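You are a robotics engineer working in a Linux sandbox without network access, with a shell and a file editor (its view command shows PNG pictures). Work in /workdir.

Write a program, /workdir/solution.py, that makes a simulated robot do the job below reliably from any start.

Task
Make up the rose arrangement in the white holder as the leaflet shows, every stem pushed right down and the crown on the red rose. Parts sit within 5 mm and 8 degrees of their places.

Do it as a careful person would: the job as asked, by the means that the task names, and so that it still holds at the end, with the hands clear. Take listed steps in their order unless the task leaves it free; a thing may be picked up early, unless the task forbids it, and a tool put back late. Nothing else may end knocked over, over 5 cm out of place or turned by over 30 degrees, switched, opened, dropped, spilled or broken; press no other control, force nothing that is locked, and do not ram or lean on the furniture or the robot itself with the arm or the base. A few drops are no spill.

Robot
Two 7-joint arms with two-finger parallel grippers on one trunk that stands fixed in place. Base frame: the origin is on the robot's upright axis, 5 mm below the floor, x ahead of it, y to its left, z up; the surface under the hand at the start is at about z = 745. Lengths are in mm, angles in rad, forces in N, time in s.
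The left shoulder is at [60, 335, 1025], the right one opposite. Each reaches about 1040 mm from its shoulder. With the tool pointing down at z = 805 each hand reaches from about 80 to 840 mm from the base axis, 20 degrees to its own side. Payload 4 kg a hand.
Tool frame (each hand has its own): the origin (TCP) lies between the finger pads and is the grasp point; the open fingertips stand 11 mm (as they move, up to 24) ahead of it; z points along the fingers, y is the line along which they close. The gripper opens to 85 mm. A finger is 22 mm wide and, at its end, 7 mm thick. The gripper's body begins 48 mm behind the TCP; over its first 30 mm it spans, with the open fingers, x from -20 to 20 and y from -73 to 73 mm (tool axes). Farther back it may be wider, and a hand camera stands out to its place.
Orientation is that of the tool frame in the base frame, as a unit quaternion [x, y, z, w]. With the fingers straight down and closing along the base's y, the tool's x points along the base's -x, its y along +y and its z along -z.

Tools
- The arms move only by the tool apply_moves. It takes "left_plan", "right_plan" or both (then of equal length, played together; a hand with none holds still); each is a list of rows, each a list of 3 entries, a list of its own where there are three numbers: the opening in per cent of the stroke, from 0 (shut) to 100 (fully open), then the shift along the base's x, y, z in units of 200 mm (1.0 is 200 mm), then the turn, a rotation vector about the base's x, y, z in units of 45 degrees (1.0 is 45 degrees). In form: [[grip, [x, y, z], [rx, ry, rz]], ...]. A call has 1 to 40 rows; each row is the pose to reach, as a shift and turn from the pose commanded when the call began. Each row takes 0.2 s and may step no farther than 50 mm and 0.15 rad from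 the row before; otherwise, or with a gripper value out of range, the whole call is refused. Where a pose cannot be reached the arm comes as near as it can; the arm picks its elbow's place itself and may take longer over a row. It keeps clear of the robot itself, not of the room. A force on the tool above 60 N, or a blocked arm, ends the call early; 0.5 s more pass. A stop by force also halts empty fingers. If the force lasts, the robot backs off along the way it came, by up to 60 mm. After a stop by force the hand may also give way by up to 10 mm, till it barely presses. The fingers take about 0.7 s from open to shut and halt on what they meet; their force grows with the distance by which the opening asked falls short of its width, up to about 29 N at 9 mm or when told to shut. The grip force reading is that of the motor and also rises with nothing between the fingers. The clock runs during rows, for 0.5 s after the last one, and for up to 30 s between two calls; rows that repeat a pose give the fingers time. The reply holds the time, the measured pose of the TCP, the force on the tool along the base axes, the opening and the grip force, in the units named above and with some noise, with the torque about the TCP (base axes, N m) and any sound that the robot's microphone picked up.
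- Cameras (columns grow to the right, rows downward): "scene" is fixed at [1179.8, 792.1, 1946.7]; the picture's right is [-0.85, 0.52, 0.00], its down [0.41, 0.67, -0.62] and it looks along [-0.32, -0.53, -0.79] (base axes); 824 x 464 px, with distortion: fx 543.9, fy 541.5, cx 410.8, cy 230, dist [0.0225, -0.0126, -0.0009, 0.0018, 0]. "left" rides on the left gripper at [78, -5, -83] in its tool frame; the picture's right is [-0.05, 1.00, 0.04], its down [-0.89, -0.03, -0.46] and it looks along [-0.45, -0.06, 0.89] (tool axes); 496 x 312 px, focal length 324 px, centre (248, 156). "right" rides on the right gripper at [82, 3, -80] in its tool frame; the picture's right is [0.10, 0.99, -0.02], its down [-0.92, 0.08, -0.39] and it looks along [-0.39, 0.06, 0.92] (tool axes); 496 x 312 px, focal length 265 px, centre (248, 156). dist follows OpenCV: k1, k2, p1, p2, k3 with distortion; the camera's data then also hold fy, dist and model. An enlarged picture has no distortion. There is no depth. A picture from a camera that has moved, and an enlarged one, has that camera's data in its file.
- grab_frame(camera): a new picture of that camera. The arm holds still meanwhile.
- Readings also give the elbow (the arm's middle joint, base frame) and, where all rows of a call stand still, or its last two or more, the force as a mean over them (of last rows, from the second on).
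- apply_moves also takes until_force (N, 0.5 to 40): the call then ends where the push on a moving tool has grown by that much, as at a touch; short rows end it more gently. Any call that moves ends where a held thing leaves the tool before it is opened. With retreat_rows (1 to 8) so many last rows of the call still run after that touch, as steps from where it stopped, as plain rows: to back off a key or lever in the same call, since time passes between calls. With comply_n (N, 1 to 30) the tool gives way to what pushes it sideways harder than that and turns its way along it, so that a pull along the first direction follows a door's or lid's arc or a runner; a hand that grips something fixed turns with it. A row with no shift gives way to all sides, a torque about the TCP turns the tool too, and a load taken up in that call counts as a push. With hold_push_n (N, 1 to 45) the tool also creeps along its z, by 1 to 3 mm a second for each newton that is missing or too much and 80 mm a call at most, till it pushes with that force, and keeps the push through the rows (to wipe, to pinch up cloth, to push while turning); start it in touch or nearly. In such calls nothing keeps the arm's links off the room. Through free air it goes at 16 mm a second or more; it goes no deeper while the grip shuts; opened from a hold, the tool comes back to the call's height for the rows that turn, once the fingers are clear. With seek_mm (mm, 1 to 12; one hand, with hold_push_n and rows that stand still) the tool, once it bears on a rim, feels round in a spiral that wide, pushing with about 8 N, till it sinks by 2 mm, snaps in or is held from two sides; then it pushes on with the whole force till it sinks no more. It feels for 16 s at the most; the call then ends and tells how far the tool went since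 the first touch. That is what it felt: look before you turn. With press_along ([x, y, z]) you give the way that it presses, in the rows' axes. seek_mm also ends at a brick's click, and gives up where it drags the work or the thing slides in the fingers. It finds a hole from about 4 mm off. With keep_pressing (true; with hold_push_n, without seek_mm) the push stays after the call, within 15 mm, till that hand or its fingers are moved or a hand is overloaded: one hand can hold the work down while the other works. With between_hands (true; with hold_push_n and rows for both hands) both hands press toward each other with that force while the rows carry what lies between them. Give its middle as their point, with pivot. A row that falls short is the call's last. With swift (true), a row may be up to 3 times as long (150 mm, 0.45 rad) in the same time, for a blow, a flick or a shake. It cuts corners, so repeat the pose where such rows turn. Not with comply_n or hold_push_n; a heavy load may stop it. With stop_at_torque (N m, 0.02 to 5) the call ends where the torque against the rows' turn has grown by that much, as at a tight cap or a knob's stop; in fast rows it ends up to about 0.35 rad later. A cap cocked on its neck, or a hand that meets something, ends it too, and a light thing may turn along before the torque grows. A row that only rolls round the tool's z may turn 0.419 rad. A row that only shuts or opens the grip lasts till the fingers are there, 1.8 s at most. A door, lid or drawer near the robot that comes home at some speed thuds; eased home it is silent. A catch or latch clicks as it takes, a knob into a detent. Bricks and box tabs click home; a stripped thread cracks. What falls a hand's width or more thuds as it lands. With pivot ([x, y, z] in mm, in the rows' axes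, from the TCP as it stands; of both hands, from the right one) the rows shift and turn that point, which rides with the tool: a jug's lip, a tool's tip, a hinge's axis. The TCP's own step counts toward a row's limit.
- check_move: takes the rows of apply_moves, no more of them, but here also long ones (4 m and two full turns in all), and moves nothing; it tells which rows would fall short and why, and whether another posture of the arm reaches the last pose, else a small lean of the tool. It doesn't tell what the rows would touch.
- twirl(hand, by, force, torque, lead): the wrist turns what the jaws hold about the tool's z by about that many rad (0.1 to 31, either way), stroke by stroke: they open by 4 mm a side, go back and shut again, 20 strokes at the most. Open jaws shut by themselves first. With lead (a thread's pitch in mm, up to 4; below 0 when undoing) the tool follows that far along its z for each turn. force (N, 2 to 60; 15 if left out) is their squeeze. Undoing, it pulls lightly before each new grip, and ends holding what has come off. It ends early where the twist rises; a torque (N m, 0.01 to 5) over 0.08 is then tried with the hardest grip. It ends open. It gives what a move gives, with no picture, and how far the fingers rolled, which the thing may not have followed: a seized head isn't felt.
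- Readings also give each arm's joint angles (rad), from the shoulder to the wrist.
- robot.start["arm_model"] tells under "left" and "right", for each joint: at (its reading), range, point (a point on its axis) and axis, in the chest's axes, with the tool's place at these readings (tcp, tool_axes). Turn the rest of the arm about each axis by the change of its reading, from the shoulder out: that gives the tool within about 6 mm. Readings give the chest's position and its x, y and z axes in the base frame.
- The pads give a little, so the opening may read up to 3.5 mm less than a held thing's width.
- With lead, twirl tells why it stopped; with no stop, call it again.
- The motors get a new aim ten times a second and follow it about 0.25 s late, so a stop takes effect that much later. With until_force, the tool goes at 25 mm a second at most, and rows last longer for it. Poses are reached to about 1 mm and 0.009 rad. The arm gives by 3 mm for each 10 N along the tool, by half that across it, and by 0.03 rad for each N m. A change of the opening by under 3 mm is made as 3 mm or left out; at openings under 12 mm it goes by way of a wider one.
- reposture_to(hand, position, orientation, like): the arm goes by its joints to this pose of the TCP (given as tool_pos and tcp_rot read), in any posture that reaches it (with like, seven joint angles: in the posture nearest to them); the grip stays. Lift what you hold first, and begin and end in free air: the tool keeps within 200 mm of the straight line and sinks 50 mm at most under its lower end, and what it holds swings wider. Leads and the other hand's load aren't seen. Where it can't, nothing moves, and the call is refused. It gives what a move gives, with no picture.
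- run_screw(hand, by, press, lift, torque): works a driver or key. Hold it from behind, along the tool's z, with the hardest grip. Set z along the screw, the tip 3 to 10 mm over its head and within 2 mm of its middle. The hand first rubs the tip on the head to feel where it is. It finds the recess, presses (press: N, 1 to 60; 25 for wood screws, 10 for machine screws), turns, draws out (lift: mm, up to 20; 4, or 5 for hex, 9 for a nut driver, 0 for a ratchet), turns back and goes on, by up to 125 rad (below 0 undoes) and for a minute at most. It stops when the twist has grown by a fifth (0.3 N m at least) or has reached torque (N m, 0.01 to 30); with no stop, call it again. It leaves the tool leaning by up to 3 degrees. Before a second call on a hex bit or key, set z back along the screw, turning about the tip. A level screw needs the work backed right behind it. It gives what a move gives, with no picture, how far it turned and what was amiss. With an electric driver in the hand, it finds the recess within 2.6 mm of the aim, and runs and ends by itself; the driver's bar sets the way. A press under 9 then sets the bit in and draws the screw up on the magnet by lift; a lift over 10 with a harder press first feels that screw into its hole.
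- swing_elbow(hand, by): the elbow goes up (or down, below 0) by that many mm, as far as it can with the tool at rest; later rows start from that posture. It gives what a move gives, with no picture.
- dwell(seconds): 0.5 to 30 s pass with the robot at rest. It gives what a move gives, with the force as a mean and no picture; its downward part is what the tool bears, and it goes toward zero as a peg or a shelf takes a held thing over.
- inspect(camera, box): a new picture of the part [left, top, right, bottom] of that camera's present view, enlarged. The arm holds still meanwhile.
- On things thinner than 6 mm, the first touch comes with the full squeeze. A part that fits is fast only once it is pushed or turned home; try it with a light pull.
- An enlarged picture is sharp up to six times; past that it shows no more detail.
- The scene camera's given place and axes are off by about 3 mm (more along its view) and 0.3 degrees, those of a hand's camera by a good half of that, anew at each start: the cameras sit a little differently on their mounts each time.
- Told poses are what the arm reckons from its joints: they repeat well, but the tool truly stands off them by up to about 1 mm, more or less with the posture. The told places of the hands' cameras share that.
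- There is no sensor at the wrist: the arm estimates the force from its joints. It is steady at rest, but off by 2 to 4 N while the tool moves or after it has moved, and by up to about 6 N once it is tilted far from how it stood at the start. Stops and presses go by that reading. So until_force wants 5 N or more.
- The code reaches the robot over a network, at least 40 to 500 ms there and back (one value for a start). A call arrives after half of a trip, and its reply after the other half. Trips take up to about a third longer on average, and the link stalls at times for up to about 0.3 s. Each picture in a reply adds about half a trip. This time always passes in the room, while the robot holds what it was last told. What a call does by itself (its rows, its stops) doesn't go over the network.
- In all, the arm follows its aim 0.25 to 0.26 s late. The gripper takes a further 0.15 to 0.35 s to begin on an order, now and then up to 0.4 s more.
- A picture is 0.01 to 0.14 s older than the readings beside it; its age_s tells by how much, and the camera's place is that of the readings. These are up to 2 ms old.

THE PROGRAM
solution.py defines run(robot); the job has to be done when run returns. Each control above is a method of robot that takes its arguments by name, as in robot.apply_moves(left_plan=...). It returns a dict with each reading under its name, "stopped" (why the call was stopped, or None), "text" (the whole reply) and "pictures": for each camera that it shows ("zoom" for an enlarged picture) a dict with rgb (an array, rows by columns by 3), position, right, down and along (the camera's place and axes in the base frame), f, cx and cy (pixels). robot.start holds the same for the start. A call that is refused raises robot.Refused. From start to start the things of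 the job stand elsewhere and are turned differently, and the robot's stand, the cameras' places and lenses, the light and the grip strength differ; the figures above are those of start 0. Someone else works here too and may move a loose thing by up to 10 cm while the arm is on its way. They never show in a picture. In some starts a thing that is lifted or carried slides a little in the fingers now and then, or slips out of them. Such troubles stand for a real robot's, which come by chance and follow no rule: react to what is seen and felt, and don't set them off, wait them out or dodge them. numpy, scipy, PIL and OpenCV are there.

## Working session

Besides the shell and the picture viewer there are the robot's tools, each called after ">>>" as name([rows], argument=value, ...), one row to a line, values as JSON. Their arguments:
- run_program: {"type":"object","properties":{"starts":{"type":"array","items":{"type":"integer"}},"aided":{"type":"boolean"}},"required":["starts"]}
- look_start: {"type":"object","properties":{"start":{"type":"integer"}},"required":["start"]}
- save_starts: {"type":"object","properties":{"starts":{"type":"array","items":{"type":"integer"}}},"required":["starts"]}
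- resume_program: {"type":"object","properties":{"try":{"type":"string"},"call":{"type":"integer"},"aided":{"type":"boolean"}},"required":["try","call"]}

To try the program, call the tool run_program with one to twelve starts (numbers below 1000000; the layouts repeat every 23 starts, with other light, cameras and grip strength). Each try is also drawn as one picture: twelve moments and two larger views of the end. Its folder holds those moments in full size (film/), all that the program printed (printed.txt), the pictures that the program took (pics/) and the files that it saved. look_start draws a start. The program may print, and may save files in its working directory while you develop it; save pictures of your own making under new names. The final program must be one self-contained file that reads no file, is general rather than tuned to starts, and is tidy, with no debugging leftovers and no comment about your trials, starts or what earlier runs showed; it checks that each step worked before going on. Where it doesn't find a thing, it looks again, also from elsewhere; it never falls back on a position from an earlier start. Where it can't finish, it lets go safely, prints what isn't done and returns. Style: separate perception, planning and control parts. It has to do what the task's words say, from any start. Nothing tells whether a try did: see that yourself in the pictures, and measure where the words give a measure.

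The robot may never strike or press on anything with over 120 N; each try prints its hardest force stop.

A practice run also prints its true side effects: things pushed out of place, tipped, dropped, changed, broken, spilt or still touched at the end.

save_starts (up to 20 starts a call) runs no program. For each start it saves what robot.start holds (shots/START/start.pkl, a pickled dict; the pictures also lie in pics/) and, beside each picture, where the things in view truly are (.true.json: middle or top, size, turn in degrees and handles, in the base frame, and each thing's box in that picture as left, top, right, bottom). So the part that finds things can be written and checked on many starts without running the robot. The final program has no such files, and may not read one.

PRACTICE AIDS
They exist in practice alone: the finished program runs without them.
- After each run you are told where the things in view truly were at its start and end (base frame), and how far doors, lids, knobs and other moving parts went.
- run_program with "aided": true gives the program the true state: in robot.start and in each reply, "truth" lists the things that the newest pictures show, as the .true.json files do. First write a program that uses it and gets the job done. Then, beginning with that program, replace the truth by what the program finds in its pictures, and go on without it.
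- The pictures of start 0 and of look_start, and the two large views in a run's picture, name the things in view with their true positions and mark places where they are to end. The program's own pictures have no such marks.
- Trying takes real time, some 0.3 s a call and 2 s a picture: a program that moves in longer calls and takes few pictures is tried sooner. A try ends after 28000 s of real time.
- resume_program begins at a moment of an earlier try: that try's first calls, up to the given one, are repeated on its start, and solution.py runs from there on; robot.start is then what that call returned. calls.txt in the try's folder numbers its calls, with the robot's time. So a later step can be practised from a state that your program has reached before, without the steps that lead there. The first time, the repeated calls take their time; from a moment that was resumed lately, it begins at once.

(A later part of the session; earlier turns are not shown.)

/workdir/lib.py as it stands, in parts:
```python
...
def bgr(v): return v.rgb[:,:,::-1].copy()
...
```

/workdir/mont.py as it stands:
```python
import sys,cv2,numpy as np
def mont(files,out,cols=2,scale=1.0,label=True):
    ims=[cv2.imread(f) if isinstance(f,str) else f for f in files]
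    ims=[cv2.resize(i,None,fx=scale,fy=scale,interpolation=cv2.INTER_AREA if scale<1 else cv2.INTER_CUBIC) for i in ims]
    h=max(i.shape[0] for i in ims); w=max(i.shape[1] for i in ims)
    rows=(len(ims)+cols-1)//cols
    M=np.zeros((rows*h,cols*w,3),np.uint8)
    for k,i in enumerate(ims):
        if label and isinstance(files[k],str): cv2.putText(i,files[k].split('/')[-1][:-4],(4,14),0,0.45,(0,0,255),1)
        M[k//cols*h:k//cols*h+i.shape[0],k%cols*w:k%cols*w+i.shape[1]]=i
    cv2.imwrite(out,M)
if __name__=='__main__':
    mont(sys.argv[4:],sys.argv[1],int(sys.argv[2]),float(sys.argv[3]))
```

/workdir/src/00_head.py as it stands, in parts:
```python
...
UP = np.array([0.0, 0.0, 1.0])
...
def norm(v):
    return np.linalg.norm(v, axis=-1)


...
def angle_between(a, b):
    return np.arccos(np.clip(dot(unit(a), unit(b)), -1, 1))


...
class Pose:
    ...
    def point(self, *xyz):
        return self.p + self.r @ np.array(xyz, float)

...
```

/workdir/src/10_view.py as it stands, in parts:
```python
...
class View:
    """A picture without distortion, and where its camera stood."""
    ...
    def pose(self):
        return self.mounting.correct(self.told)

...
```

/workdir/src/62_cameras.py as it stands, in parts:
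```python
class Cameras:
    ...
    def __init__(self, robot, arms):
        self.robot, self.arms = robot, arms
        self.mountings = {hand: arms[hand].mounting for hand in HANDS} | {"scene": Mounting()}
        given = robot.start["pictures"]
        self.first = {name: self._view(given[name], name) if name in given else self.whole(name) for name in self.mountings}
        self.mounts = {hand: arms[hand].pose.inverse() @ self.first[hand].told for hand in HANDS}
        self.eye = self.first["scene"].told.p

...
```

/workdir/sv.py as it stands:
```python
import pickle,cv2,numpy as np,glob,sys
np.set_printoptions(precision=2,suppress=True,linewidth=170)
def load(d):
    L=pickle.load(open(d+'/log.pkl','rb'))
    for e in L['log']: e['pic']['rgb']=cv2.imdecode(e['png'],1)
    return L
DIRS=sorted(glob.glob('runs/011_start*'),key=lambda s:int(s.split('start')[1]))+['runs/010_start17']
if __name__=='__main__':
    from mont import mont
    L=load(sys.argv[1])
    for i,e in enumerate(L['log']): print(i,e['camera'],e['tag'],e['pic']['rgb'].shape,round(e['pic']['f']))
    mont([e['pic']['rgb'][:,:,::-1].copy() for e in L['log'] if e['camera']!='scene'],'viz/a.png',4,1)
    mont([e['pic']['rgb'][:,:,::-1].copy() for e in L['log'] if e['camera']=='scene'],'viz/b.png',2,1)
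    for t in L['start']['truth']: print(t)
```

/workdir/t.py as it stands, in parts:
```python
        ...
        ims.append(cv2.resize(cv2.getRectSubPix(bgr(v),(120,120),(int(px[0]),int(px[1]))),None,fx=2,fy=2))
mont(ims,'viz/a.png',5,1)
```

>>> run_program(starts=[5,2,18,20], aided=true)

```text
start 5: the program ran to its end; ended at 2575 s after 1240 calls; force stops 0; side effects: none; picture: runs/012_start5/film.png
truly, at the start (base frame, mm): flower holder middle [526.0, 107.0, 794.0], turned -93.0 degrees; pleated frill middle [446.0, 352.0, 778.0], turned 8.0 degrees; cream stem rose middle [343.0, 54.0, 767.0], turned -98.0 degrees; cream stem rose middle [423.0, -167.0, 767.0], turned -14.0 degrees; cream stem rose middle [559.0, -73.0, 795.0], turned -133.0 degrees; cream stem rose middle [549.0, -143.0, 795.0], turned -135.0 degrees; cream stem rose middle [615.0, -115.0, 795.0], turned -165.0 degrees; cream stem rose middle [609.0, -185.0, 795.0], turned 21.0 degrees; red stem rose middle [541.0, -212.0, 807.0], turned -57.0 degrees; butterfly pick middle [675.0, -96.0, 817.0], turned -96.0 degrees; butterfly pick middle [662.0, -156.0, 817.0], turned -96.0 degrees; butterfly pick middle [661.0, -228.0, 817.0], turned -96.0 degrees; little crown middle [364.0, 193.0, 756.0], turned 33.0 degrees; stem block middle [573.0, -147.0, 764.0], turned -96.0 degrees
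truly, at the end (base frame, mm): flower holder middle [526.0, 107.0, 794.0], turned -93.0 degrees; pleated frill middle [525.0, 107.0, 847.0], turned -100.0 degrees; cream stem rose middle [571.0, 130.0, 845.0], turned 52.0 degrees; cream stem rose middle [483.0, 137.0, 845.0], turned -147.0 degrees; cream stem rose middle [568.0, 79.0, 845.0], turned -128.0 degrees; cream stem rose middle [549.0, -143.0, 795.0], turned -134.0 degrees; cream stem rose middle [615.0, -116.0, 795.0], turned -165.0 degrees; cream stem rose middle [608.0, -185.0, 795.0], turned 22.0 degrees; red stem rose middle [541.0, -212.0, 807.0], turned -57.0 degrees; butterfly pick middle [675.0, -96.0, 817.0], turned -96.0 degrees; butterfly pick middle [662.0, -155.0, 817.0], turned -95.0 degrees; butterfly pick middle [662.0, -229.0, 817.0], turned -96.0 degrees; little crown middle [364.0, 193.0, 756.0], turned 33.0 degrees
eam rose isn't seen where it was
Setback: the cream rose isn't seen where it was.
[1732|2377|c1150|p326]   holder True [525.1 107.4 842.1] 26.9 ([526.0, 107.0], -93.0)
[1755|2409|c1169|p333] stock True 7 lea(883,187,994 t0|71/66) blo(573,-145,744 t0|82/73) cre^(548,-143,815 t2|79/77) cre^(608,-184,815 t0|78/76) cre^(614,-116,815 t2|79/73) red^(538,-210,838 t4|77/72) but^(675,-95,864 t4|74/45) cro(363,193,754 t0|61/56) but^(661,-155,864 t2|73/33) but^(662,-227,864 t3|51/33)
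[1756|2409|c1169|p333] PICK left cre^(608,-184,815 t0|78/76) cost 0.9 lean -14 w56 direct True
[1762|2421|c1175|p334]   again cre^(608,-184,815 t0|78/76) 0.00 moved [ 0.2  0.1 -0.1] ERR [ 0.9  1.  -1. ] tilt 0.3/0
[1762|2421|c1176|p335]   again cre^(608,-184,815 t0|78/76) 0.00 moved [ 0.2  0.1 -0.1] ERR [ 0.9  1.  -1. ] tilt 0.3/0
[1762|2421|c1176|p335]   ! Trouble the cream rose isn't seen where it was
Setback: the cream rose isn't seen where it was.
[1766|2427|c1181|p337]   holder True [525.1 107.6 842.1] 26.9 ([526.0, 107.0], -93.0)
[1774|2442|c1185|p338]   reposture
[1802|2500|c1210|p342]   reposture
[1809|2506|c1214|p344] stock False 7 lea(883,186,993 t0|70/64) blo(572,-146,744 t0|81/78) cre^(607,-183,815 t1|88/82) cre^(549,-142,815 t1|92/76) cre^(615,-114,814 t1|85/83) red^(537,-210,839 t4|79/79) but^(662,-227,863 t2|70/51) cro(363,193,754 t0|61/57) but^(660,-155,863 t3|69/33)
[1812|2506|c1214|p344] stock False 7 lea(883,186,993 t0|70/64) blo(572,-146,744 t0|81/78) cre^(607,-183,815 t1|88/82) cre^(549,-142,815 t1|92/76) cre^(615,-114,814 t1|85/83) red^(537,-210,839 t4|79/79) but^(662,-227,863 t2|70/51) cro(363,193,754 t0|61/57) but^(660,-155,863 t3|69/33)
[1825|2536|c1222|p345]   reposture
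[1836|2548|c1228|p347] stock False 10 lea(883,186,993 t0|70/64) blo(572,-146,744 t0|81/78) cre^(607,-184,815 t1|88/82) cre^(549,-142,815 t1|92/76) cre^(615,-114,814 t1|85/83) red^(537,-210,839 t4|79/79) but^(662,-227,863 t2|70/52) but^(660,-155,863 t3|69/33)
[1837|2548|c1228|p347] PICK left cre^(615,-114,814 t1|85/83) cost 0.2 lean 25 w56 direct True
[1843|2562|c1234|p348]   again cre^(615,-114,814 t1|84/82) 0.00 moved [ 0.1  0.1 -0.4] ERR [ 0.2  1.  -1.7] tilt 1.6/0
[1844|2562|c1235|p349]   again cre^(615,-114,814 t1|84/82) 0.00 moved [ 0.1  0.1 -0.4] ERR [ 0.2  1.  -1.7] tilt 1.6/0
[1844|2562|c1235|p349]   ! Trouble the cream rose isn't seen where it was
Setback: the cream rose isn't seen where it was.
Not done: 3 x cream rose, 1 x red rose, 3 x butterfly, 1 x crown.
[1849|2574|c1240|p349] END

start 2: the program ran to its end; ended at 969 s after 502 calls; force stops 0; side effects: none; picture: runs/012_start2/film.png
truly, at the start (base frame, mm): flower holder middle [653.0, 287.0, 794.0], turned 123.0 degrees; pleated frill middle [812.0, 531.0, 778.0], turned -151.0 degrees; cream stem rose middle [464.0, 158.0, 767.0], turned 112.0 degrees; cream stem rose middle [329.0, 38.0, 767.0], turned 88.0 degrees; cream stem rose middle [564.0, 1.0, 794.0], turned -170.0 degrees; cream stem rose middle [537.0, -60.0, 794.0], turned 173.0 degrees; cream stem rose middle [604.0, -55.0, 794.0], turned -85.0 degrees; cream stem rose middle [578.0, -118.0, 794.0], turned -12.0 degrees; red stem rose middle [509.0, -124.0, 806.0], turned -107.0 degrees; butterfly pick middle [670.0, -43.0, 817.0], turned -114.0 degrees; butterfly pick middle [641.0, -104.0, 817.0], turned -114.0 degrees; butterfly pick middle [614.0, -164.0, 817.0], turned -115.0 degrees; little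 crown middle [514.0, 356.0, 755.0], turned -62.0 degrees; stem block middle [556.0, -69.0, 764.0], turned -114.0 degrees
truly, at the end (base frame, mm): flower holder middle [653.0, 287.0, 794.0], turned 123.0 degrees; pleated frill middle [651.0, 286.0, 847.0], turned 180.0 degrees; cream stem rose middle [601.0, 285.0, 844.0], turned -1.0 degrees; cream stem rose middle [629.0, 240.0, 844.0], turned 148.0 degrees; cream stem rose middle [676.0, 333.0, 844.0], turned -143.0 degrees; cream stem rose middle [625.0, 331.0, 844.0], turned -174.0 degrees; cream stem rose middle [680.0, 242.0, 844.0], turned -74.0 degrees; cream stem rose middle [703.0, 290.0, 844.0], turned 69.0 degrees; red stem rose middle [655.0, 286.0, 856.0], turned -28.0 degrees; butterfly pick middle [651.0, 347.0, 867.0], turned 3.0 degrees; butterfly pick middle [603.0, 249.0, 867.0], turned -60.0 degrees; butterfly pick middle [708.0, 258.0, 867.0], turned -113.0 degrees; little crown middle [660.0, 283.0, 909.0], turned -32.0 degrees
] swung 1.5 ERR [-0.3 -0.5 -0.3] tilt 1.6/2 yaw -4
[ 689| 786|c410|p92]   seat (9, 0)
[ 700| 795|c416|p94]   holder True [651.9 287.  842.8] 2.7 ([653.0, 287.0], 123.0)
[ 711| 806|c420|p94]   stop stopped in row 26 (right hand): the force on the tool changed by as much as was asked; the commanded pose now lies on the row's line, as far along as the tool got
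[ 714| 808|c421|p94]   shut 4.8
[ 714| 808|c421|p94]   push left 3.6 F [-2.4  1.9  2.7] w 4.8
[ 724| 819|c427|p96]   holder True [651.9 287.  842.8] 2.7 ([653.0, 287.0], 123.0)
[ 724| 819|c427|p96] CHECK butterfly 9 True but^(709,257,914 t0|58/43) ERR [-0.9 -1.2 -0.6] tilt 0.4/1 yaw -1 | seat ERR [-1.2 -1.4 -0.8] tilt 0.0/1 yaw -4
[ 724| 819|c427|p96] PICK left but^(668,-42,864 t2|69/46) cost 2.0 lean -9 w58 direct True
[ 740| 846|c437|p97]   again but^(668,-42,864 t2|68/47) 0.33 moved [ 0.5  0.1 -0. ] ERR [-0.9 -2.5 -0.1] tilt 2.9/3 yaw -0
[ 745| 854|c441|p97]   shut 48.0
[ 748| 856|c442|p97]   seat (7, 0)
[ 759| 865|c447|p99]   held 2 False 4.0/5.4 tip moved [-2.4  1.   3.8] swung 6.5 ERR [-0.5 -8.5 -3.9] tilt 6.2/1 yaw -0
[ 768| 874|c450|p100]   held 3 False 0.7/3.0 tip moved [ 0.5  0.8 -0.5] swung 0.7 ERR [-0.2  1.5  0.9] tilt 1.0/1 yaw -1
[ 775| 883|c452|p100]   seat (7, 0)
[ 785| 891|c458|p102]   holder True [651.9 287.9 842.8] 2.6 ([653.0, 287.0], 123.0)
[ 795| 901|c462|p102]   push left 4.1 F [-1.1  1.   5.4] w 48.0
[ 804| 910|c468|p104]   holder True [651.9 287.9 842.8] 2.6 ([653.0, 287.0], 123.0)
[ 804| 910|c468|p104] CHECK butterfly 7 True but^(650,346,914 t2|75/70) ERR [-1.3  1.9 -0.6] tilt 2.6/2 yaw -1 | seat ERR [-2.   4.8 -0.8] tilt 0.0/2 yaw -0
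[ 804| 910|c468|p104] PICK left cro(513,356,755 t0|63/59) cost 0.4 lean 9 w53 direct True
[ 809| 920|c474|p105]   again cro(513,355,755 t0|79/79) 0.80 moved [-0.1 -0.3  0. ] ERR [-0.7 -0.3  0.6] tilt 0.0/0
[ 814| 927|c478|p105]   shut 34.8
[ 817| 930|c479|p105]   seat ('crown', 0)
[ 826| 935|c484|p107]   held 2 True  tip moved [ 2.6 -0.2  0.2] swung 1.2 ERR [-1.8  0.9 -0.2] tilt 1.0/1
[ 826| 935|c484|p107]   seat ('crown', 0)
[ 836| 943|c490|p109]   holder True [651.9 287.9 842.8] 2.6 ([653.0, 287.0], 123.0)
[ 843| 951|c494|p109]   push left 3.9 F [-0.8  0.8  3.3] w 34.8
[ 852| 959|c500|p111]   holder True [651.9 287.9 842.8] 2.6 ([653.0, 287.0], 123.0)
[ 852| 959|c500|p111] CHECK crown crown True cro(659,283,911 t2|73/72) ERR [-0.8  0.   3.3] tilt 2.7/4 | seat ERR [-9.8  6.  -0.3] tilt 0.0/4
The arrangement is complete.
[ 857| 969|c502|p111] END

start 18: the program ran to its end; ended at 652 s after 322 calls; force stops 0; side effects: bq cream1 is still touched; picture: runs/012_start18/film.png
truly, at the start (base frame, mm): flower holder middle [675.0, -97.0, 795.0], turned 156.0 degrees; pleated frill middle [877.0, 139.0, 777.0], turned 112.0 degrees; cream stem rose middle [408.0, -107.0, 766.0], turned -31.0 degrees; cream stem rose middle [325.0, -181.0, 766.0], turned 153.0 degrees; cream stem rose middle [517.0, -188.0, 795.0], turned 140.0 degrees; cream stem rose middle [466.0, -243.0, 795.0], turned -173.0 degrees; cream stem rose middle [542.0, -262.0, 795.0], turned -79.0 degrees; cream stem rose middle [403.0, -384.0, 766.0], turned -17.0 degrees; red stem rose middle [305.0, -289.0, 766.0], turned 45.0 degrees; butterfly pick middle [612.0, -272.0, 820.0], turned -134.0 degrees; butterfly pick middle [561.0, -331.0, 819.0], turned -134.0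 degrees; butterfly pick middle [512.0, -382.0, 819.0], turned -134.0 degrees; little crown middle [578.0, 48.0, 753.0], turned 48.0 degrees; stem block middle [485.0, -259.0, 762.0], turned -134.0 degrees
truly, at the end (base frame, mm): flower holder middle [675.0, -97.0, 795.0], turned 156.0 degrees; pleated frill middle [675.0, -95.0, 852.0], turned 94.0 degrees; cream stem rose middle [409.0, -107.0, 825.0], turned -29.0 degrees; cream stem rose middle [669.0, -40.0, 849.0], turned -171.0 degrees; cream stem rose middle [624.0, -75.0, 849.0], turned -98.0 degrees; cream stem rose middle [720.0, -65.0, 849.0], turned -40.0 degrees; cream stem rose middle [681.0, -154.0, 849.0], turned -49.0 degrees; cream stem rose middle [630.0, -129.0, 849.0], turned 24.0 degrees; red stem rose middle [305.0, -289.0, 766.0], turned 45.0 degrees; butterfly pick middle [612.0, -272.0, 820.0], turned -134.0 degrees; butterfly pick middle [561.0, -331.0, 819.0], turned -134.0 degrees; butterfly pick middle [512.0, -382.0, 819.0], turned -134.0 degrees; little crown middle [578.0, 48.0, 753.0], turned 48.0 degrees; stem block middle [485.0, -259.0, 762.0], turned -134.0 degrees
) 0.85 moved [-0.1  0.3 -0.2] ERR [-0.3  0.9  0.7] tilt 1.3/2
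[ 445| 517|c252|p67]   shut 46.4
[ 447| 519|c253|p67]   seat (1, 0)
[ 455| 527|c258|p69]   held 2 True 0.9/0.4 tip moved [ 0.2  1.9 -1.2] swung 1.2 ERR [-0.1 -0.5  1.2] tilt 1.4/1
[ 455| 527|c258|p69]   seat (1, 0)
[ 462| 535|c264|p71]   holder True [674.3 -96.6 847.8] 36.3 ([675.0, -97.0], 156.0)
[ 468| 545|c268|p71]   push left 3.8 F [-0.9 -2.2  6.7] w 46.7
[ 476| 557|c274|p73]   holder True [674.7 -96.9 847.8] 36.2 ([675.0, -97.0], 156.0)
[ 476| 557|c274|p73] CHECK cream rose 1 True cre^(720,-67,871 t2|101/89) ERR [-0.  -1.1  0.3] tilt 2.8/4 | seat ERR [-0.2  1.1  0.1] tilt 0.0/4
[ 476| 557|c274|p73] PICK right cre^(516,-188,818 t2|76/63) cost 0.1 lean 14 w60 direct True
[ 480| 565|c278|p74]   again cre^(516,-188,818 t2|87/87) 0.88 moved [ 0.1 -0.1  0.1] ERR [ 0.3 -0.5  1.1] tilt 2.5/2
[ 483| 572|c282|p74]   shut 46.4
[ 485| 574|c283|p74]   seat (3, 0)
[ 493| 586|c287|p74]   reposture
[ 496| 586|c289|p76]   held 2 False 0.9/1.9 tip moved [ 1.2  0.  -0.4] swung 1.1 ERR [ 0.  -0.7  0.9] tilt 1.2/1
[ 502| 595|c292|p77]   held 3 True 0.6/0.4 tip moved [ 1.5  0.  -0.4] swung 0.3 ERR [-0.9 -0.8  0.6] tilt 0.4/1
[ 508| 603|c294|p77]   seat (3, 0)
[ 515| 609|c300|p79]   holder True [674.5 -97.4 847.8] 36.0 ([675.0, -97.0], 156.0)
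[ 527| 621|c305|p79]   shut 46.4
[ 527| 621|c305|p79]   push left 3.7 F [ 0.5 -1.8  1.6] w 46.4
[ 535| 629|c311|p81]   holder True [674.7 -97.4 847.8] 36.1 ([675.0, -97.0], 156.0)
[ 535| 629|c311|p81] CHECK cream rose 3 True cre^(623,-75,871 t1|89/89) ERR [-0.3 -0.4  0. ] tilt 1.0/1 | seat ERR [-0.4  0.3  0.1] tilt 0.0/1
[ 535| 629|c311|p81] PICK right cre(397,-127,767 t90|66/58) cost 13.5 lean 119 w21 direct False
[ 543| 641|c317|p82]   again cre(398,-127,768 t88|65/65) 0.66 moved [ 1.  -0.8  1.1] ERR [ 1.4 -0.7  1.7] tilt 88.8/90
[ 547| 649|c321|p82]   shut 6.1
Traceback (most recent call last):
  File "solution.py", line 2052, in run
    try: _run(_Robot(robot))
         ~~~~^^^^^^^^^^^^^^^
  File "solution.py", line 1978, in run
    Florist(lookout).arrange()
    ~~~~~~~~~~~~~~~~~~~~~~~~^^
  File "solution.py", line 1828, in arrange
    self._transfer(self.scene.next_kind())
    ~~~~~~~~~~~~~~^^^^^^^^^^^^^^^^^^^^^^^^
  File "solution.py", line 1849, in _transfer
    self._recover()
    ~~~~~~~~~~~~~^^
  File "solution.py", line 1835, in _recover
    self._lay_down()
    ^^^^^^^^^^^^^^
AttributeError: 'Florist' object has no attribute '_lay_down'
[ 549| 651|c322|p82] END

start 20: the program ran to its end; ended at 608 s after 312 calls; force stops 0; side effects: bq cream1 is still touched; picture: runs/012_start20/film.png
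truly, at the start (base frame, mm): flower holder middle [650.0, 92.0, 782.0], turned 47.0 degrees; pleated frill middle [833.0, 394.0, 765.0], turned 126.0 degrees; cream stem rose middle [481.0, 102.0, 754.0], turned 153.0 degrees; cream stem rose middle [365.0, -55.0, 754.0], turned -38.0 degrees; cream stem rose middle [559.0, -34.0, 783.0], turned 115.0 degrees; cream stem rose middle [523.0, -93.0, 783.0], turned -159.0 degrees; cream stem rose middle [599.0, -95.0, 783.0], turned -49.0 degrees; cream stem rose middle [562.0, -156.0, 783.0], turned -19.0 degrees; red stem rose middle [418.0, -204.0, 754.0], turned 35.0 degrees; butterfly pick middle [667.0, -97.0, 806.0], turned -120.0 degrees; butterfly pick middle [632.0, -157.0, 806.0], turned -120.0 degrees; butterfly pick middle [597.0, -218.0, 806.0], turned -120.0 degrees; little crown middle [756.0, 264.0, 742.0], turned -41.0 degrees; stem block middle [544.0, -106.0, 750.0], turned -120.0 degrees
truly, at the end (base frame, mm): flower holder middle [650.0, 92.0, 782.0], turned 47.0 degrees; pleated frill middle [650.0, 94.0, 838.0], turned 87.0 degrees; cream stem rose middle [553.0, 178.0, 812.0], turned -48.0 degrees; cream stem rose middle [613.0, 54.0, 835.0], turned -20.0 degrees; cream stem rose middle [664.0, 41.0, 835.0], turned 60.0 degrees; cream stem rose middle [598.0, 105.0, 835.0], turned -158.0 degrees; cream stem rose middle [702.0, 79.0, 835.0], turned -19.0 degrees; cream stem rose middle [687.0, 131.0, 835.0], turned 3.0 degrees; red stem rose middle [418.0, -204.0, 754.0], turned 35.0 degrees; butterfly pick middle [667.0, -97.0, 806.0], turned -120.0 degrees; butterfly pick middle [632.0, -157.0, 806.0], turned -120.0 degrees; butterfly pick middle [597.0, -217.0, 806.0], turned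 -120.0 degrees; little crown middle [756.0, 264.0, 742.0], turned -41.0 degrees; stem block middle [544.0, -106.0, 750.0], turned -120.0 degrees
c244|p63]   seat (5, 0)
[ 431| 480|c250|p65]   holder True [649.1  92.8 834.4] 46.6 ([650.0, 92.0], 47.0)
[ 439| 491|c254|p65]   push left 3.2 F [ 0.5 -0.6  5.9] w 44.8
[ 447| 500|c261|p67]   holder True [649.6  93.1 834.4] 46.7 ([650.0, 92.0], 47.0)
[ 447| 500|c261|p67] CHECK cream rose 5 True cre^(664,42,857 t1|91/84) ERR [0.5 0.8 0.8] tilt 1.3/1 | seat ERR [1.3 0.1 0.6] tilt 0.0/1
[ 447| 500|c261|p67] PICK left cre(490,123,756 t88|74/73) cost 13.3 lean 110 w55 direct False
[ 452| 509|c267|p68]   again cre(490,123,756 t89|74/73) 0.01 moved [-0.3  0.4 -0.2] ERR [-72.5 -73.9   2.9] tilt 89.1/90
[ 453| 509|c268|p69]   again cre(490,123,756 t89|74/73) 0.01 moved [-0.3  0.4 -0.2] ERR [-72.5 -73.9   2.9] tilt 89.1/90
[ 453| 509|c268|p69]   ! Trouble the cream rose isn't seen where it was
Setback: the cream rose isn't seen where it was.
[ 457| 516|c273|p71]   holder True [649.2  93.  834.4] 46.7 ([650.0, 92.0], 47.0)
[ 484| 550|c292|p78] stock False 7 lea(1000,-112,1014 t0|78/52) blo(544,-104,732 t0|81/66) cre(568,194,754 t90|76/69) cro(755,264,742 t0|68/55) red(438,-230,755 t90|67/53) but^(635,-158,856 t3|73/47) but^(600,-217,857 t3|72/31)
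[ 491| 550|c292|p78] stock False 7 lea(1000,-112,1014 t0|78/52) blo(544,-104,732 t0|81/66) cre(568,194,754 t90|76/69) cro(755,264,742 t0|68/55) red(438,-230,755 t90|67/53) but^(635,-158,856 t3|73/47) but^(600,-217,857 t3|72/31)
[ 516| 580|c301|p81] stock True 10 lea(999,-112,1014 t0|78/65) blo(543,-103,732 t0|93/82) but^(635,-157,857 t3|77/75) but^(601,-217,856 t3|72/72) cre(569,195,755 t88|75/69) cro(755,264,742 t0|68/66) but^(669,-97,857 t3|72/53) red(438,-230,754 t91|67/52)
[ 516| 580|c301|p81] PICK left cre(569,195,755 t88|75/69) cost 15.1 lean 119 w21 direct False
[ 526| 597|c307|p82]   again cre(569,195,756 t87|75/69) 0.59 moved [ 0.5 -0.2  0.6] ERR [0.3 2.8 2.5] tilt 88.0/90
[ 531| 605|c311|p82]   shut 5.9
Traceback (most recent call last):
  File "solution.py", line 2052, in run
    try: _run(_Robot(robot))
         ~~~~^^^^^^^^^^^^^^^
  File "solution.py", line 1978, in run
    Florist(lookout).arrange()
    ~~~~~~~~~~~~~~~~~~~~~~~~^^
  File "solution.py", line 1828, in arrange
    self._transfer(self.scene.next_kind())
    ~~~~~~~~~~~~~~^^^^^^^^^^^^^^^^^^^^^^^^
  File "solution.py", line 1849, in _transfer
    self._recover()
    ~~~~~~~~~~~~~^^
  File "solution.py", line 1835, in _recover
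    self._lay_down()
    ^^^^^^^^^^^^^^
AttributeError: 'Florist' object has no attribute '_lay_down'
[ 533| 607|c312|p82] END
```

```bash
cd /workdir && cut -c1-230 runs/012_start2/printed.txt | grep -v "  holder True\|  seat (" | head -90
```

```text
[  14|  25|c14|p7] calib 2 [651.4 286.2 843.8] 2.8 0.976 max 0.12
[  45|  79|c38|p14]   reposture
[  51|  87|c42|p16] calib 9 [652.  286.9 842.8] 2.6 0.980 max 0.28
[  81| 113|c54|p20] stock True 8 lea(988,-7,1011 t0|77/65) blo(555,-68,745 t0|87/80) cre^(601,-55,815 t3|81/79) cre^(578,-117,815 t2|80/79) cre^(563,-1,815 t4|82/77) cre^(538,-58,815 t2|82/76) cre(484,166,766 t90|67/64) red^(509,-
[  81| 113|c54|p20] PICK left fri(812,530,807 t0|49/47) cost 0.0 lean 0 w28 direct True
[  92| 131|c57|p20]   ! NoWay the left arm has no room to change its posture
[  93| 131|c58|p21]   again fri(811,530,807 t0|58/58) 0.59 moved [-0.1  0.   0. ] ERR [-0.  -0.3 -0.1] tilt 0.0/0
[  98| 138|c62|p21]   shut 4.3
[ 110| 146|c68|p23]   held 2 True  tip moved [-4.4  2.1  6.1] swung 1.8 ERR [-0.7  0.3 -0. ] tilt 1.7/0
[ 130| 163|c78|p25]   stop stopped in row 19 (left hand): the force on the tool changed by as much as was asked; the commanded pose now lies on the row's line, as far along as the tool got
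[ 133| 165|c79|p25]   shut 4.1
[ 133| 165|c79|p25]   push left 4.6 F [-0.3  2.1 -1.1] w 4.1
[ 141| 173|c85|p27] CHECK frill frill True fri(651,284,875 t1|86/86) ERR [ 0.4 -0.4 -0.9] tilt 1.8/0 | seat ERR [1.  1.  0.5] tilt 0.0/0
[ 143| 173|c85|p27] PICK left cre(349,35,765 t90|62/59) cost 1.0 lean 45 w56 direct True
[ 150| 186|c89|p27]   reposture
[ 153| 189|c92|p28]   again cre(349,35,764 t92|79/79) 0.80 moved [-0.1 -0.6 -1.3] ERR [-0.6 -1.3 -1.8] tilt 92.8/90
[ 159| 196|c96|p28]   shut 43.7
[ 171| 205|c102|p30]   held 2 False 6.1/10.6 tip moved [ 2.  -0.4  0.1] swung 1.8 ERR [-0.3  2.2 -0.7] tilt 2.0/3
[ 182| 217|c107|p31]   held 3 True 1.1/0.7 tip moved [ 0.7 -0.1 -0.2] swung 2.8 ERR [-0.4  0.7  0.1] tilt 2.8/3
[ 211| 245|c121|p33]   push left 4.0 F [1.3 2.2 6.4] w 43.2
[ 221| 255|c128|p35] CHECK cream rose 5 True cre^(628,240,865 t1|94/91) ERR [-0.3 -0.4  0.1] tilt 1.0/0 | seat ERR [-1.  -0.1 -0. ] tilt 0.0/0
[ 222| 255|c128|p35] PICK left cre(484,166,766 t90|67/64) cost 5.6 lean 75 w56 direct True
[ 232| 269|c134|p36]   again cre(484,166,765 t90|87/87) 0.87 moved [ 0.1 -0.6 -0.6] ERR [ 0.4  0.6 -1. ] tilt 90.8/90
[ 236| 276|c138|p36]   shut 42.5
[ 257| 296|c145|p36]   reposture
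[ 260| 296|c147|p38]   held 2 False 7.9/11.3 tip moved [ 1.5 -0.4 -0.2] swung 0.5 ERR [-1.  -0.4  0.1] tilt 0.6/1
[ 272| 308|c152|p39]   held 3 True 0.7/0.4 tip moved [ 1.3 -0.5  0.2] swung 1.4 ERR [-1.  -0.3 -0.1] tilt 1.4/1
[ 300| 335|c166|p41]   push left 0.4 F [ 0.2  1.  -3.5] w 42.5
[ 304| 341|c169|p41]   shut 0.0
[ 314| 353|c174|p41]   stop stopped in row 25 (left hand): the force on the tool changed by as much as was asked; the commanded pose now lies on the row's line, as far along as the tool got
[ 314| 353|c174|p41]   push left 3.4 F [0.2 0.8 0.2] w 0.0
[ 322| 358|c179|p43] CHECK cream rose 4 True cre^(600,285,865 t0|90/89) ERR [-0.9  0.3  0.1] tilt 0.7/0 | seat ERR [-0.9 -0.3 -0. ] tilt 0.0/0
[ 323| 358|c179|p43] PICK left cre^(578,-117,815 t2|80/79) cost 0.1 lean 14 w56 direct True
[ 332| 374|c184|p43]   ! NoWay the left arm has no room to change its posture
[ 332| 374|c185|p44]   again cre^(578,-117,816 t2|89/89) 0.90 moved [ 0.4 -0.2  0.2] ERR [-0.1  0.4  1. ] tilt 2.6/2
[ 337| 382|c189|p44]   shut 42.7
[ 348| 390|c195|p46]   held 2 True 0.9/0.9 tip moved [-0.6  0.1 -0. ] swung 1.3 ERR [-0.8 -0.8  0.2] tilt 1.3/0
[ 364| 409|c205|p48]   stop stopped in row 26 (left hand): the force on the tool changed by as much as was asked; the commanded pose now lies on the row's line, as far along as the tool got
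[ 366| 410|c206|p48]   shut 42.7
[ 366| 410|c206|p48]   push left 4.0 F [ 0.   2.3 -0.8] w 42.7
[ 373| 418|c212|p50] CHECK cream rose 1 True cre^(702,290,865 t1|94/91) ERR [ 0.2 -0.   0.1] tilt 1.3/2 | seat ERR [ 1.1 -0.5 -0. ] tilt 0.0/2
[ 373| 418|c212|p50] PICK left cre^(563,-1,815 t4|82/77) cost 0.1 lean 15 w56 direct True
[ 378| 427|c216|p51]   again cre^(561,0,815 t4|82/81) 0.82 moved [-1.2  0.3 -0. ] ERR [-1.3 -0.4  0.7] tilt 4.3/5
[ 382| 434|c220|p51]   shut 43.2
[ 390| 442|c226|p53]   held 2 False 0.9/4.4 tip moved [-0.9 -0.1  0.5] swung 1.1 ERR [-0.9  1.5  0.1] tilt 1.3/1
[ 399| 455|c231|p54]   held 3 True 0.6/0.4 tip moved [-1.1  0.1 -0.1] swung 1.1 ERR [-0.9 -0.1  0.2] tilt 1.3/1
[ 410| 472|c236|p54]   reposture
[ 424| 488|c246|p56]   push left 4.0 F [-1.2  2.   4.2] w 43.2
[ 432| 497|c252|p58] CHECK cream rose 2 True cre^(675,333,865 t0|94/89) ERR [-0.6  0.1  0.2] tilt 0.6/1 | seat ERR [-0.2  0.  -0. ] tilt 0.0/1
[ 432| 497|c252|p58] PICK left cre^(601,-55,815 t3|81/79) cost 0.1 lean 15 w56 direct True
[ 436| 506|c255|p58]   ! NoWay the left arm has no room to change its posture
[ 437| 506|c256|p59]   again cre^(601,-55,815 t3|86/86) 0.87 moved [0.5 0.1 0.1] ERR [-1.   0.3  0.6] tilt 3.2/4
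[ 441| 514|c260|p59]   shut 42.5
[ 451| 525|c265|p59]   reposture
[ 453| 525|c267|p61]   held 2 True 0.9/0.7 tip moved [-1.2 -0.5  0.6] swung 1.1 ERR [-0.3  0.2  0.1] tilt 1.0/1
[ 468| 543|c277|p63]   push left 3.7 F [0.2 2.  4.4] w 42.5
[ 476| 553|c284|p65] CHECK cream rose 6 True cre^(679,241,865 t1|89/88) ERR [-0.5  0.2 -0.1] tilt 1.7/3 | seat ERR [-0.1  1.4 -0. ] tilt 0.0/3
[ 476| 553|c284|p65] PICK left cre^(538,-58,815 t2|82/76) cost 0.1 lean 15 w56 direct True
[ 482| 563|c290|p66]   again cre^(538,-58,815 t2|89/89) 0.89 moved [-0.1  0.3  0.1] ERR [ 0.2 -0.9  0.8] tilt 2.8/5
[ 485| 571|c294|p66]   shut 43.7
[ 493| 579|c300|p68]   held 2 True 0.9/0.7 tip moved [ 1.  -1.7 -0.2] swung 2.3 ERR [-0.1  0.  -0. ] tilt 2.6/2
[ 511| 600|c311|p70]   shut 43.7
[ 511| 600|c311|p70]   push left 4.0 F [ 1.   1.1 -0.4] w 43.7
[ 520| 608|c317|p72] CHECK cream rose 3 True cre^(624,330,865 t0|94/88) ERR [ 0.2 -0.3  0.2] tilt 0.5/1 | seat ERR [-0.1 -0.3 -0. ] tilt 0.0/1
[ 520| 608|c317|p72] PICK left red^(509,-124,839 t2|69/62) cost 0.3 lean 24 w56 direct True
[ 526| 618|c321|p73]   again red^(509,-124,838 t3|76/76) 0.76 moved [ 0.  -0.7 -0.7] ERR [-0.7 -0.  -0.2] tilt 3.0/2
[ 531| 625|c325|p73]   shut 43.7
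[ 542| 634|c331|p75]   held 2 False 1.9/0.5 tip moved [-1.1 -0.7 -0.1] swung 0.9 ERR [-0.2 -0.6 -0.6] tilt 0.8/1
[ 551| 646|c336|p76]   held 3 True 0.7/0.2 tip moved [-1.9 -0.5 -0.1] swung 0.9 ERR [ 0.  -0.2  0.5] tilt 0.8/1
[ 582| 675|c350|p78]   stop stopped in row 27 (left hand): the force on the tool changed by as much as was asked; the commanded pose now lies on the row's line, as far along as the tool got
[ 584| 676|c351|p78]   shut 43.7
[ 584| 676|c351|p78]   push left 3.7 F [ 1.3  1.6 -0.6] w 43.7
[ 596| 684|c357|p80] CHECK red rose 0 True red^(649,288,889 t1|79/75) ERR [-0.5 -0.1  0.5] tilt 1.7/1 | seat ERR [ 0.9 -1.   0. ] tilt 0.0/1
[ 596| 684|c357|p80] PICK left but^(640,-103,864 t2|56/54) cost 1.1 lean 29 w23 direct True
[ 604| 696|c363|p81]   again but^(638,-103,865 t2|52/52) 0.17 moved [-1.7  0.2  0.8] ERR [-2.4 -1.4  0.5] tilt 3.0/3 yaw 0
[ 605| 696|c364|p82]   again but^(639,-102,865 t2|54/54) 0.52 moved [-1.4  0.4  1. ] ERR [-2.2 -1.2  0.7] tilt 2.9/3 yaw -2
[ 610| 704|c368|p82]   shut 4.8
[ 622| 712|c374|p84]   held 2 True 1.5/0.2 tip moved [-0.7  2.9  1.4] swung 1.1 ERR [ 0.3 -0.1 -0. ] tilt 1.3/1 yaw 3
[ 642| 731|c384|p86]   push left 3.7 F [-2.1  2.2  3.6] w 4.8
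[ 656| 743|c390|p88] CHECK butterfly 8 True but^(602,246,913 t3|65/16) ERR [-2.1 -0.2 -1. ] tilt 4.0/3 yaw 3 | seat ERR [-5.   3.4 -0.8] tilt 0.0/3 yaw 3
[ 656| 743|c390|p88] PICK right but^(613,-163,864 t3|63/32) cost 1.8 lean 50 w23 direct True
[ 665| 759|c393|p88]   reposture
[ 672| 770|c399|p89]   again but^(613,-164,864 t2|58/28) 0.16 moved [ 0.1 -1.5  0.1] ERR [-1.8 -3.  -0.2] tilt 2.6/4 yaw -5
[ 673| 770|c400|p90]   again but^(613,-164,864 t2|62/59) 0.60 moved [-0.2 -1.1 -0. ] ERR [-2.1 -2.7 -0.3] tilt 2.7/4 yaw -2
[ 678| 778|c404|p90]   shut 4.8
[ 689| 786|c410|p92]   held 2 True 0.9/0.3 tip moved [-1.  -2.1  0.5] swung 1.5 ERR [-0.3 -0.5 -0.3] tilt 1.6/2 yaw -4
[ 711| 806|c420|p94]   stop stopped in row 26 (right hand): the force on the tool changed by as much as was asked; the commanded pose now lies on the row's line, as far along as the tool got
[ 714| 808|c421|p94]   shut 4.8
[ 714| 808|c421|p94]   push left 3.6 F [-2.4  1.9  2.7] w 4.8
[ 724| 819|c427|p96] CHECK butterfly 9 True but^(709,257,914 t0|58/43) ERR [-0.9 -1.2 -0.6] tilt 0.4/1 yaw -1 | seat ERR [-1.2 -1.4 -0.8] tilt 0.0/1 yaw -4
```

```bash
cd /workdir && cut -c1-200 runs/012_start5/printed.txt | grep -v "  holder True\|  seat (\|stock\|Setback" | head -60
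```

```text
[  16|  32|c14|p5]   reposture
[  16|  32|c16|p7] calib 2 [525.6 106.7 840.5] 27.0 0.977 max 0.06
[  24|  45|c22|p8]   reposture
[  32|  63|c28|p9]   reposture
[  50|  91|c45|p16] calib 9 [525.8 106.7 842.1] 26.9 0.977 max 0.20
[  77| 107|c55|p20] PICK left fri(446,350,806 t0|86/53) cost 0.0 lean 0 w28 direct True
[  86| 123|c58|p20]   ! NoWay the left arm has no room to change its posture
[  87| 123|c59|p21]   again fri(446,351,806 t0|86/50) 0.17 moved [0.2 0.6 0. ] ERR [ 0.7 -0.9 -0.6] tilt 0.0/0
[  89| 123|c60|p22]   again fri(446,350,806 t0|98/98) 0.99 moved [-0.3  0.4  0. ] ERR [ 0.3 -1.1 -0.6] tilt 0.0/0
[  94| 130|c64|p22]   shut 2.9
[ 104| 137|c70|p24]   held 2 False  tip moved [-2.3  2.9  7.8] swung 1.4 ERR [-0.9  1.7 -3.7] tilt 1.3/0
[ 109| 142|c72|p24]   reposture
[ 110| 142|c74|p24]   ! NoWay the right arm can't change its posture: it found no way there; nothing moved
[ 111| 142|c76|p24]   ! NoWay the right arm can't change its posture: it found no way there; nothing moved
[ 120| 148|c79|p25]   held 3 True  tip moved [-1.3  2.3  6.2] swung 0.9 ERR [-0.6 -0.1 -0.7] tilt 0.8/0
[ 146| 172|c93|p27]   stop stopped in row 19 (left hand): the force on the tool changed by as much as was asked; the commanded pose now lies on the row's line, as far along as the tool got
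[ 147| 173|c94|p27]   shut 2.9
[ 147| 173|c94|p27]   push left 3.0 F [1.6 0.9 1.8] w 2.9
[ 155| 180|c100|p29] CHECK frill frill True fri(526,107,874 t0|98/76) ERR [ 0.  -0.2 -1.5] tilt 0.6/0 | seat ERR [-0.2 -0.5 -0.2] tilt 0.0/0
[ 157| 180|c100|p29] PICK right cre(320,57,765 t91|68/65) cost 2.6 lean -45 w56 direct True
[ 169| 198|c103|p29]   reposture
[ 179| 212|c111|p30]   again cre(320,57,764 t91|68/65) 0.37 moved [-0.2  0.5 -0.5] ERR [-1.6  0.5 -1.6] tilt 91.8/90
[ 183| 219|c115|p30]   shut 43.2
[ 196| 230|c121|p32]   held 2 False 7.4/11.2 tip moved [-0.9  5.  -0.9] swung 4.8 ERR [-1.  -0.5  0.9] tilt 5.1/2
[ 203| 236|c124|p33]   held 3 False 1.5/11.1 tip moved [-1.3  2.3  1.4] swung 4.7 ERR [ 0.6  2.3 -0.8] tilt 5.1/2
[ 224| 257|c136|p35]   push left 4.3 F [-0.6 -1.   6.8] w 43.2
[ 232| 268|c141|p35]   reposture
[ 234| 268|c143|p37] CHECK cream rose 1 True cre^(568,127,864 t2|97/90) ERR [-0.5 -0.6 -1.9] tilt 2.7/4 | seat ERR [ 0.9  0.9 -1.7] tilt 0.0/4
[ 236| 268|c143|p37] PICK right cre(416,-189,769 t85|70/65) cost 4.4 lean -34 w56 direct True
[ 243| 280|c149|p38]   again cre(416,-188,767 t86|69/64) 0.36 moved [-0.8  0.9 -1.6] ERR [-1.4 -0.8 -0.3] tilt 86.8/90
[ 248| 286|c153|p38]   shut 43.2
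[ 260| 296|c159|p40]   held 2 False 7.1/11.5 tip moved [-4.2  0.1 -3.2] swung 5.5 ERR [-0.9 -0.8  1.2] tilt 5.5/4
[ 267| 303|c162|p41]   held 3 False 1.3/7.6 tip moved [-3.1  1.5 -1. ] swung 2.9 ERR [-0.1 -1.3  0.3] tilt 2.8/4
[ 291| 325|c174|p43]   stop stopped in row 26 (right hand): the force on the tool changed by as much as was asked; the commanded pose now lies on the row's line, as far along as the tool got
[ 293| 326|c175|p43]   shut 43.2
[ 293| 326|c175|p43]   push left 4.3 F [-3.3  1.1  0.5] w 43.2
[ 300| 334|c181|p45] CHECK cream rose 3 True cre^(483,137,864 t2|95/91) ERR [-0.3  0.1 -1.6] tilt 2.9/3 | seat ERR [-1.6 -1.6 -1.7] tilt 0.0/3
[ 302| 334|c181|p45] PICK right cre^(609,-184,815 t1|80/74) cost 0.1 lean 14 w56 direct True
[ 307| 342|c185|p46]   again cre^(609,-185,815 t1|80/74) 0.02 moved [ 0.4 -0.2  0.3] ERR [ 0.9  0.1 -0.4] tilt 1.5/0
[ 308| 342|c186|p47]   again cre^(609,-185,815 t1|80/74) 0.02 moved [ 0.4 -0.2  0.3] ERR [ 0.9  0.1 -0.4] tilt 1.5/0
[ 308| 342|c186|p47]   ! Trouble the cream rose isn't seen where it was
[ 373| 430|c223|p57]   reposture
[ 387| 441|c229|p59] PICK right cre^(560,-70,815 t4|81/77) cost 0.1 lean 14 w56 direct True
[ 399| 470|c238|p59]   ! NoWay the right arm has no room to change its posture
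[ 400| 470|c239|p60]   again cre^(558,-71,814 t3|79/75) 0.38 moved [-1.4 -0.6 -0.2] ERR [-0.5  1.5 -1. ] tilt 3.4/5
[ 404| 477|c243|p60]   shut 42.0
[ 411| 484|c249|p62]   held 2 False 2.4/8.6 tip moved [0.7 1.6 1.3] swung 3.9 ERR [ 1.5  3.9 -2.1] tilt 4.2/2
[ 418| 494|c254|p63]   held 3 False 0.7/1.9 tip moved [ 1.6  1.  -1.3] swung 1.3 ERR [-0.1  0.1  0.4] tilt 1.7/2
[ 439| 519|c269|p65]   shut 42.0
[ 439| 519|c269|p65]   push left 4.8 F [-1.2  0.8 -0.2] w 42.0
[ 445| 527|c275|p67] CHECK cream rose 6 True cre^(567,78,864 t1|95/84) ERR [-0.2 -0.5 -1.6] tilt 1.2/1 | seat ERR [ 0.4  0.3 -1.7] tilt 0.0/1
[ 446| 527|c275|p67] PICK right cre^(615,-114,815 t0|85/85) cost 0.1 lean 15 w56 direct True
[ 450| 534|c278|p67]   ! NoWay the right arm has no room to change its posture
[ 450| 534|c279|p68]   again cre^(615,-114,815 t0|85/85) 0.00 moved [ 0.  0. -0.] ERR [ 0.4  0.9 -0.8] tilt 0.7/0
[ 451| 534|c280|p69]   again cre^(615,-114,815 t0|85/85) 0.00 moved [ 0.  0. -0.] ERR [ 0.4  0.9 -0.8] tilt 0.7/0
[ 451| 534|c280|p69]   ! Trouble the cream rose isn't seen where it was
[ 505| 606|c316|p81] PICK right cre^(608,-184,815 t0|81/78) cost 0.1 lean 15 w56 direct True
[ 519| 631|c326|p82]   again cre^(608,-184,815 t0|81/78) 0.00 moved [ 0.1  0.1 -0.1] ERR [ 0.8  0.9 -0.9] tilt 0.5/0
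[ 520| 631|c327|p83]   again cre^(608,-184,815 t0|81/78) 0.00 moved [ 0.1  0.1 -0.1] ERR [ 0.8  0.9 -0.9] tilt 0.5/0
[ 520| 631|c327|p83]   ! Trouble the cream rose isn't seen where it was
```

View /workdir/runs/012_start2/film.png

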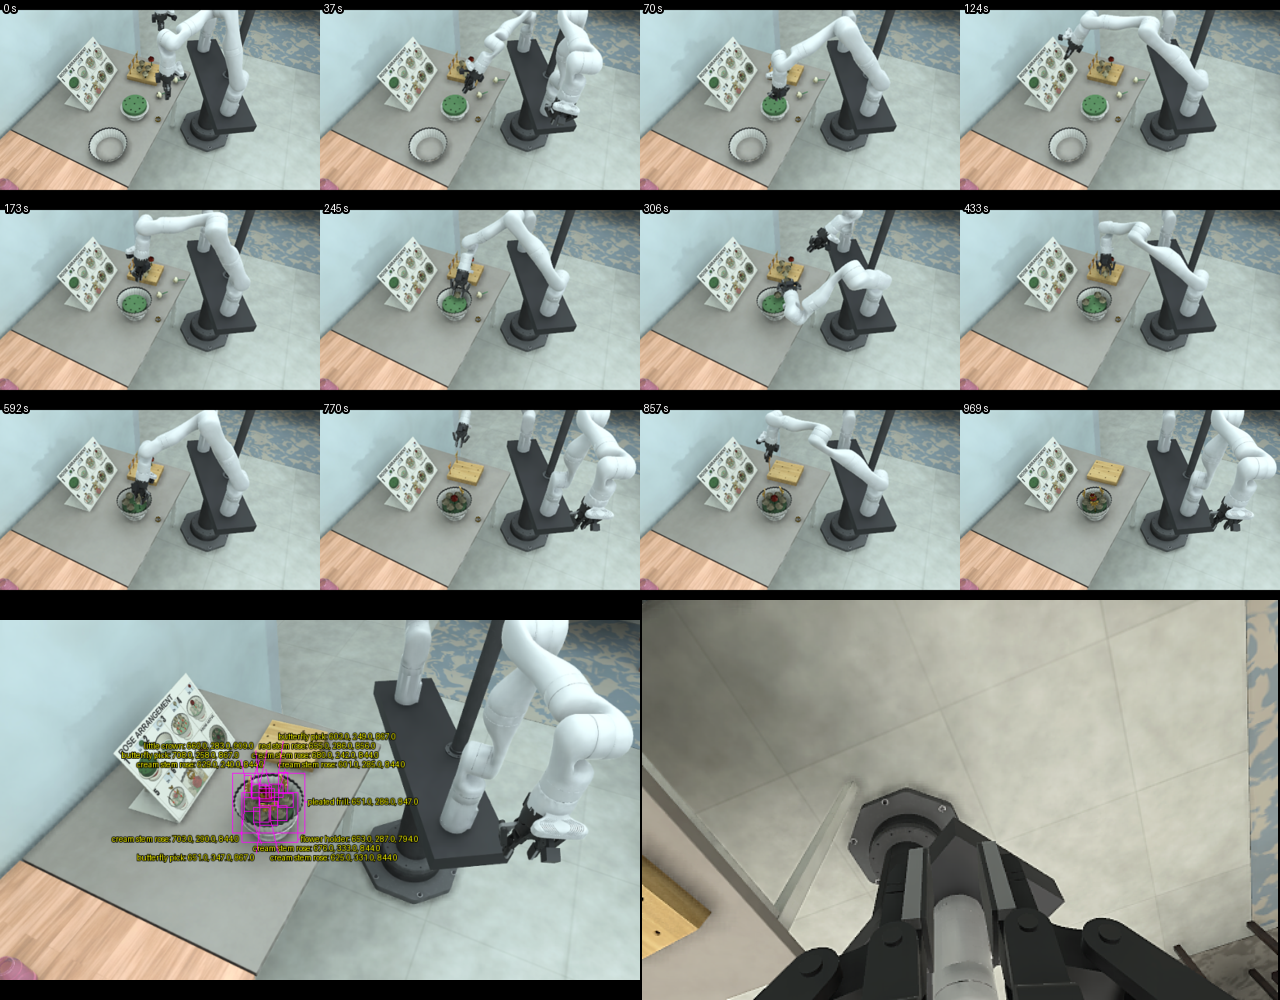

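```bash
cd /workdir && cat >> lib.py <<'E'
import io
class Run:
    """a logged run: .V views, .events(name) -> unpickled args"""
    def __init__(s,d):
        if not d.startswith('runs/'): d='runs/'+d.replace('_','_start')
        s.d=d; s.L=pickle.load(open(d+'/log.pkl','rb')); s.cache={}; s.M=s.un(s.L['mountings'])
    def view(s,i):
        if i not in s.cache:
            if len(s.cache)>40: s.cache.clear()
            e=s.L['log'][i]; v=View(dict(e['pic'],rgb=cv2.imdecode(e['png'],1)),s.M[e['camera']]); v.tag,v.rd,v.camera,v.truth,v.index=e['tag'],e['rd'],e['camera'],e['truth'],i; s.cache[i]=v
        return s.cache[i]
    def un(s,b):
        class U(pickle.Unpickler):
            def persistent_load(u,p): return s.view(p[1]) if p[0]=='view' else globals()[p[1]]
        return U(io.BytesIO(b)).load()
    def events(s,name,p=None):
        for n,pi,c,b in s.L['events']:
            if n==name and (p is None or pi in np.atleast_1d(p)): yield pi,s.un(b)
    def event(s,name,p): return list(s.events(name,p))[-1][1]
def label(im,t): cv2.putText(im,str(t),(4,16),0,0.55,(0,0,255),1,cv2.LINE_AA); return im
def fitw(im,w=496,h=330):
    k=min(w/im.shape[1],h/im.shape[0]); return cv2.resize(im,None,fx=k,fy=k,interpolation=cv2.INTER_AREA)
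def show(ims,cols=3,out='viz/a.png'):
    import os
    if os.path.exists(out): os.remove(out)
    mont(ims,out,cols,1)
def true_err(v,kind,pose):
    c=pose.point(0,0,kind.length/2); C=[t for t in v.truth or [] if kind.name.split()[0] in t['name']]
    if not C: return np.full(3,np.nan),np.nan
    t=min(C,key=lambda t:norm(t['centre']-c)); return c-t['centre'],np.degrees(angle_between(pose.z,UP))-t['tilt']
E
cat > v.py <<'E'
from lib import *
R=Run(sys.argv[1]); I=[j for a in sys.argv[2:] for j in (range(int(a.split('-')[0]),int(a.split('-')[1])+1) if '-' in a else [int(a)])]
show([label(fitw(bgr(R.view(i)),*((496,330) if len(I)<10 else (400,260))),'%d %s %s'%(i,R.view(i).camera,R.view(i).tag)) for i in I],3 if len(I)<10 else 4)
E
python3 v.py 012_5 29-34 45 46 59-62
```

```text
(no output)
```

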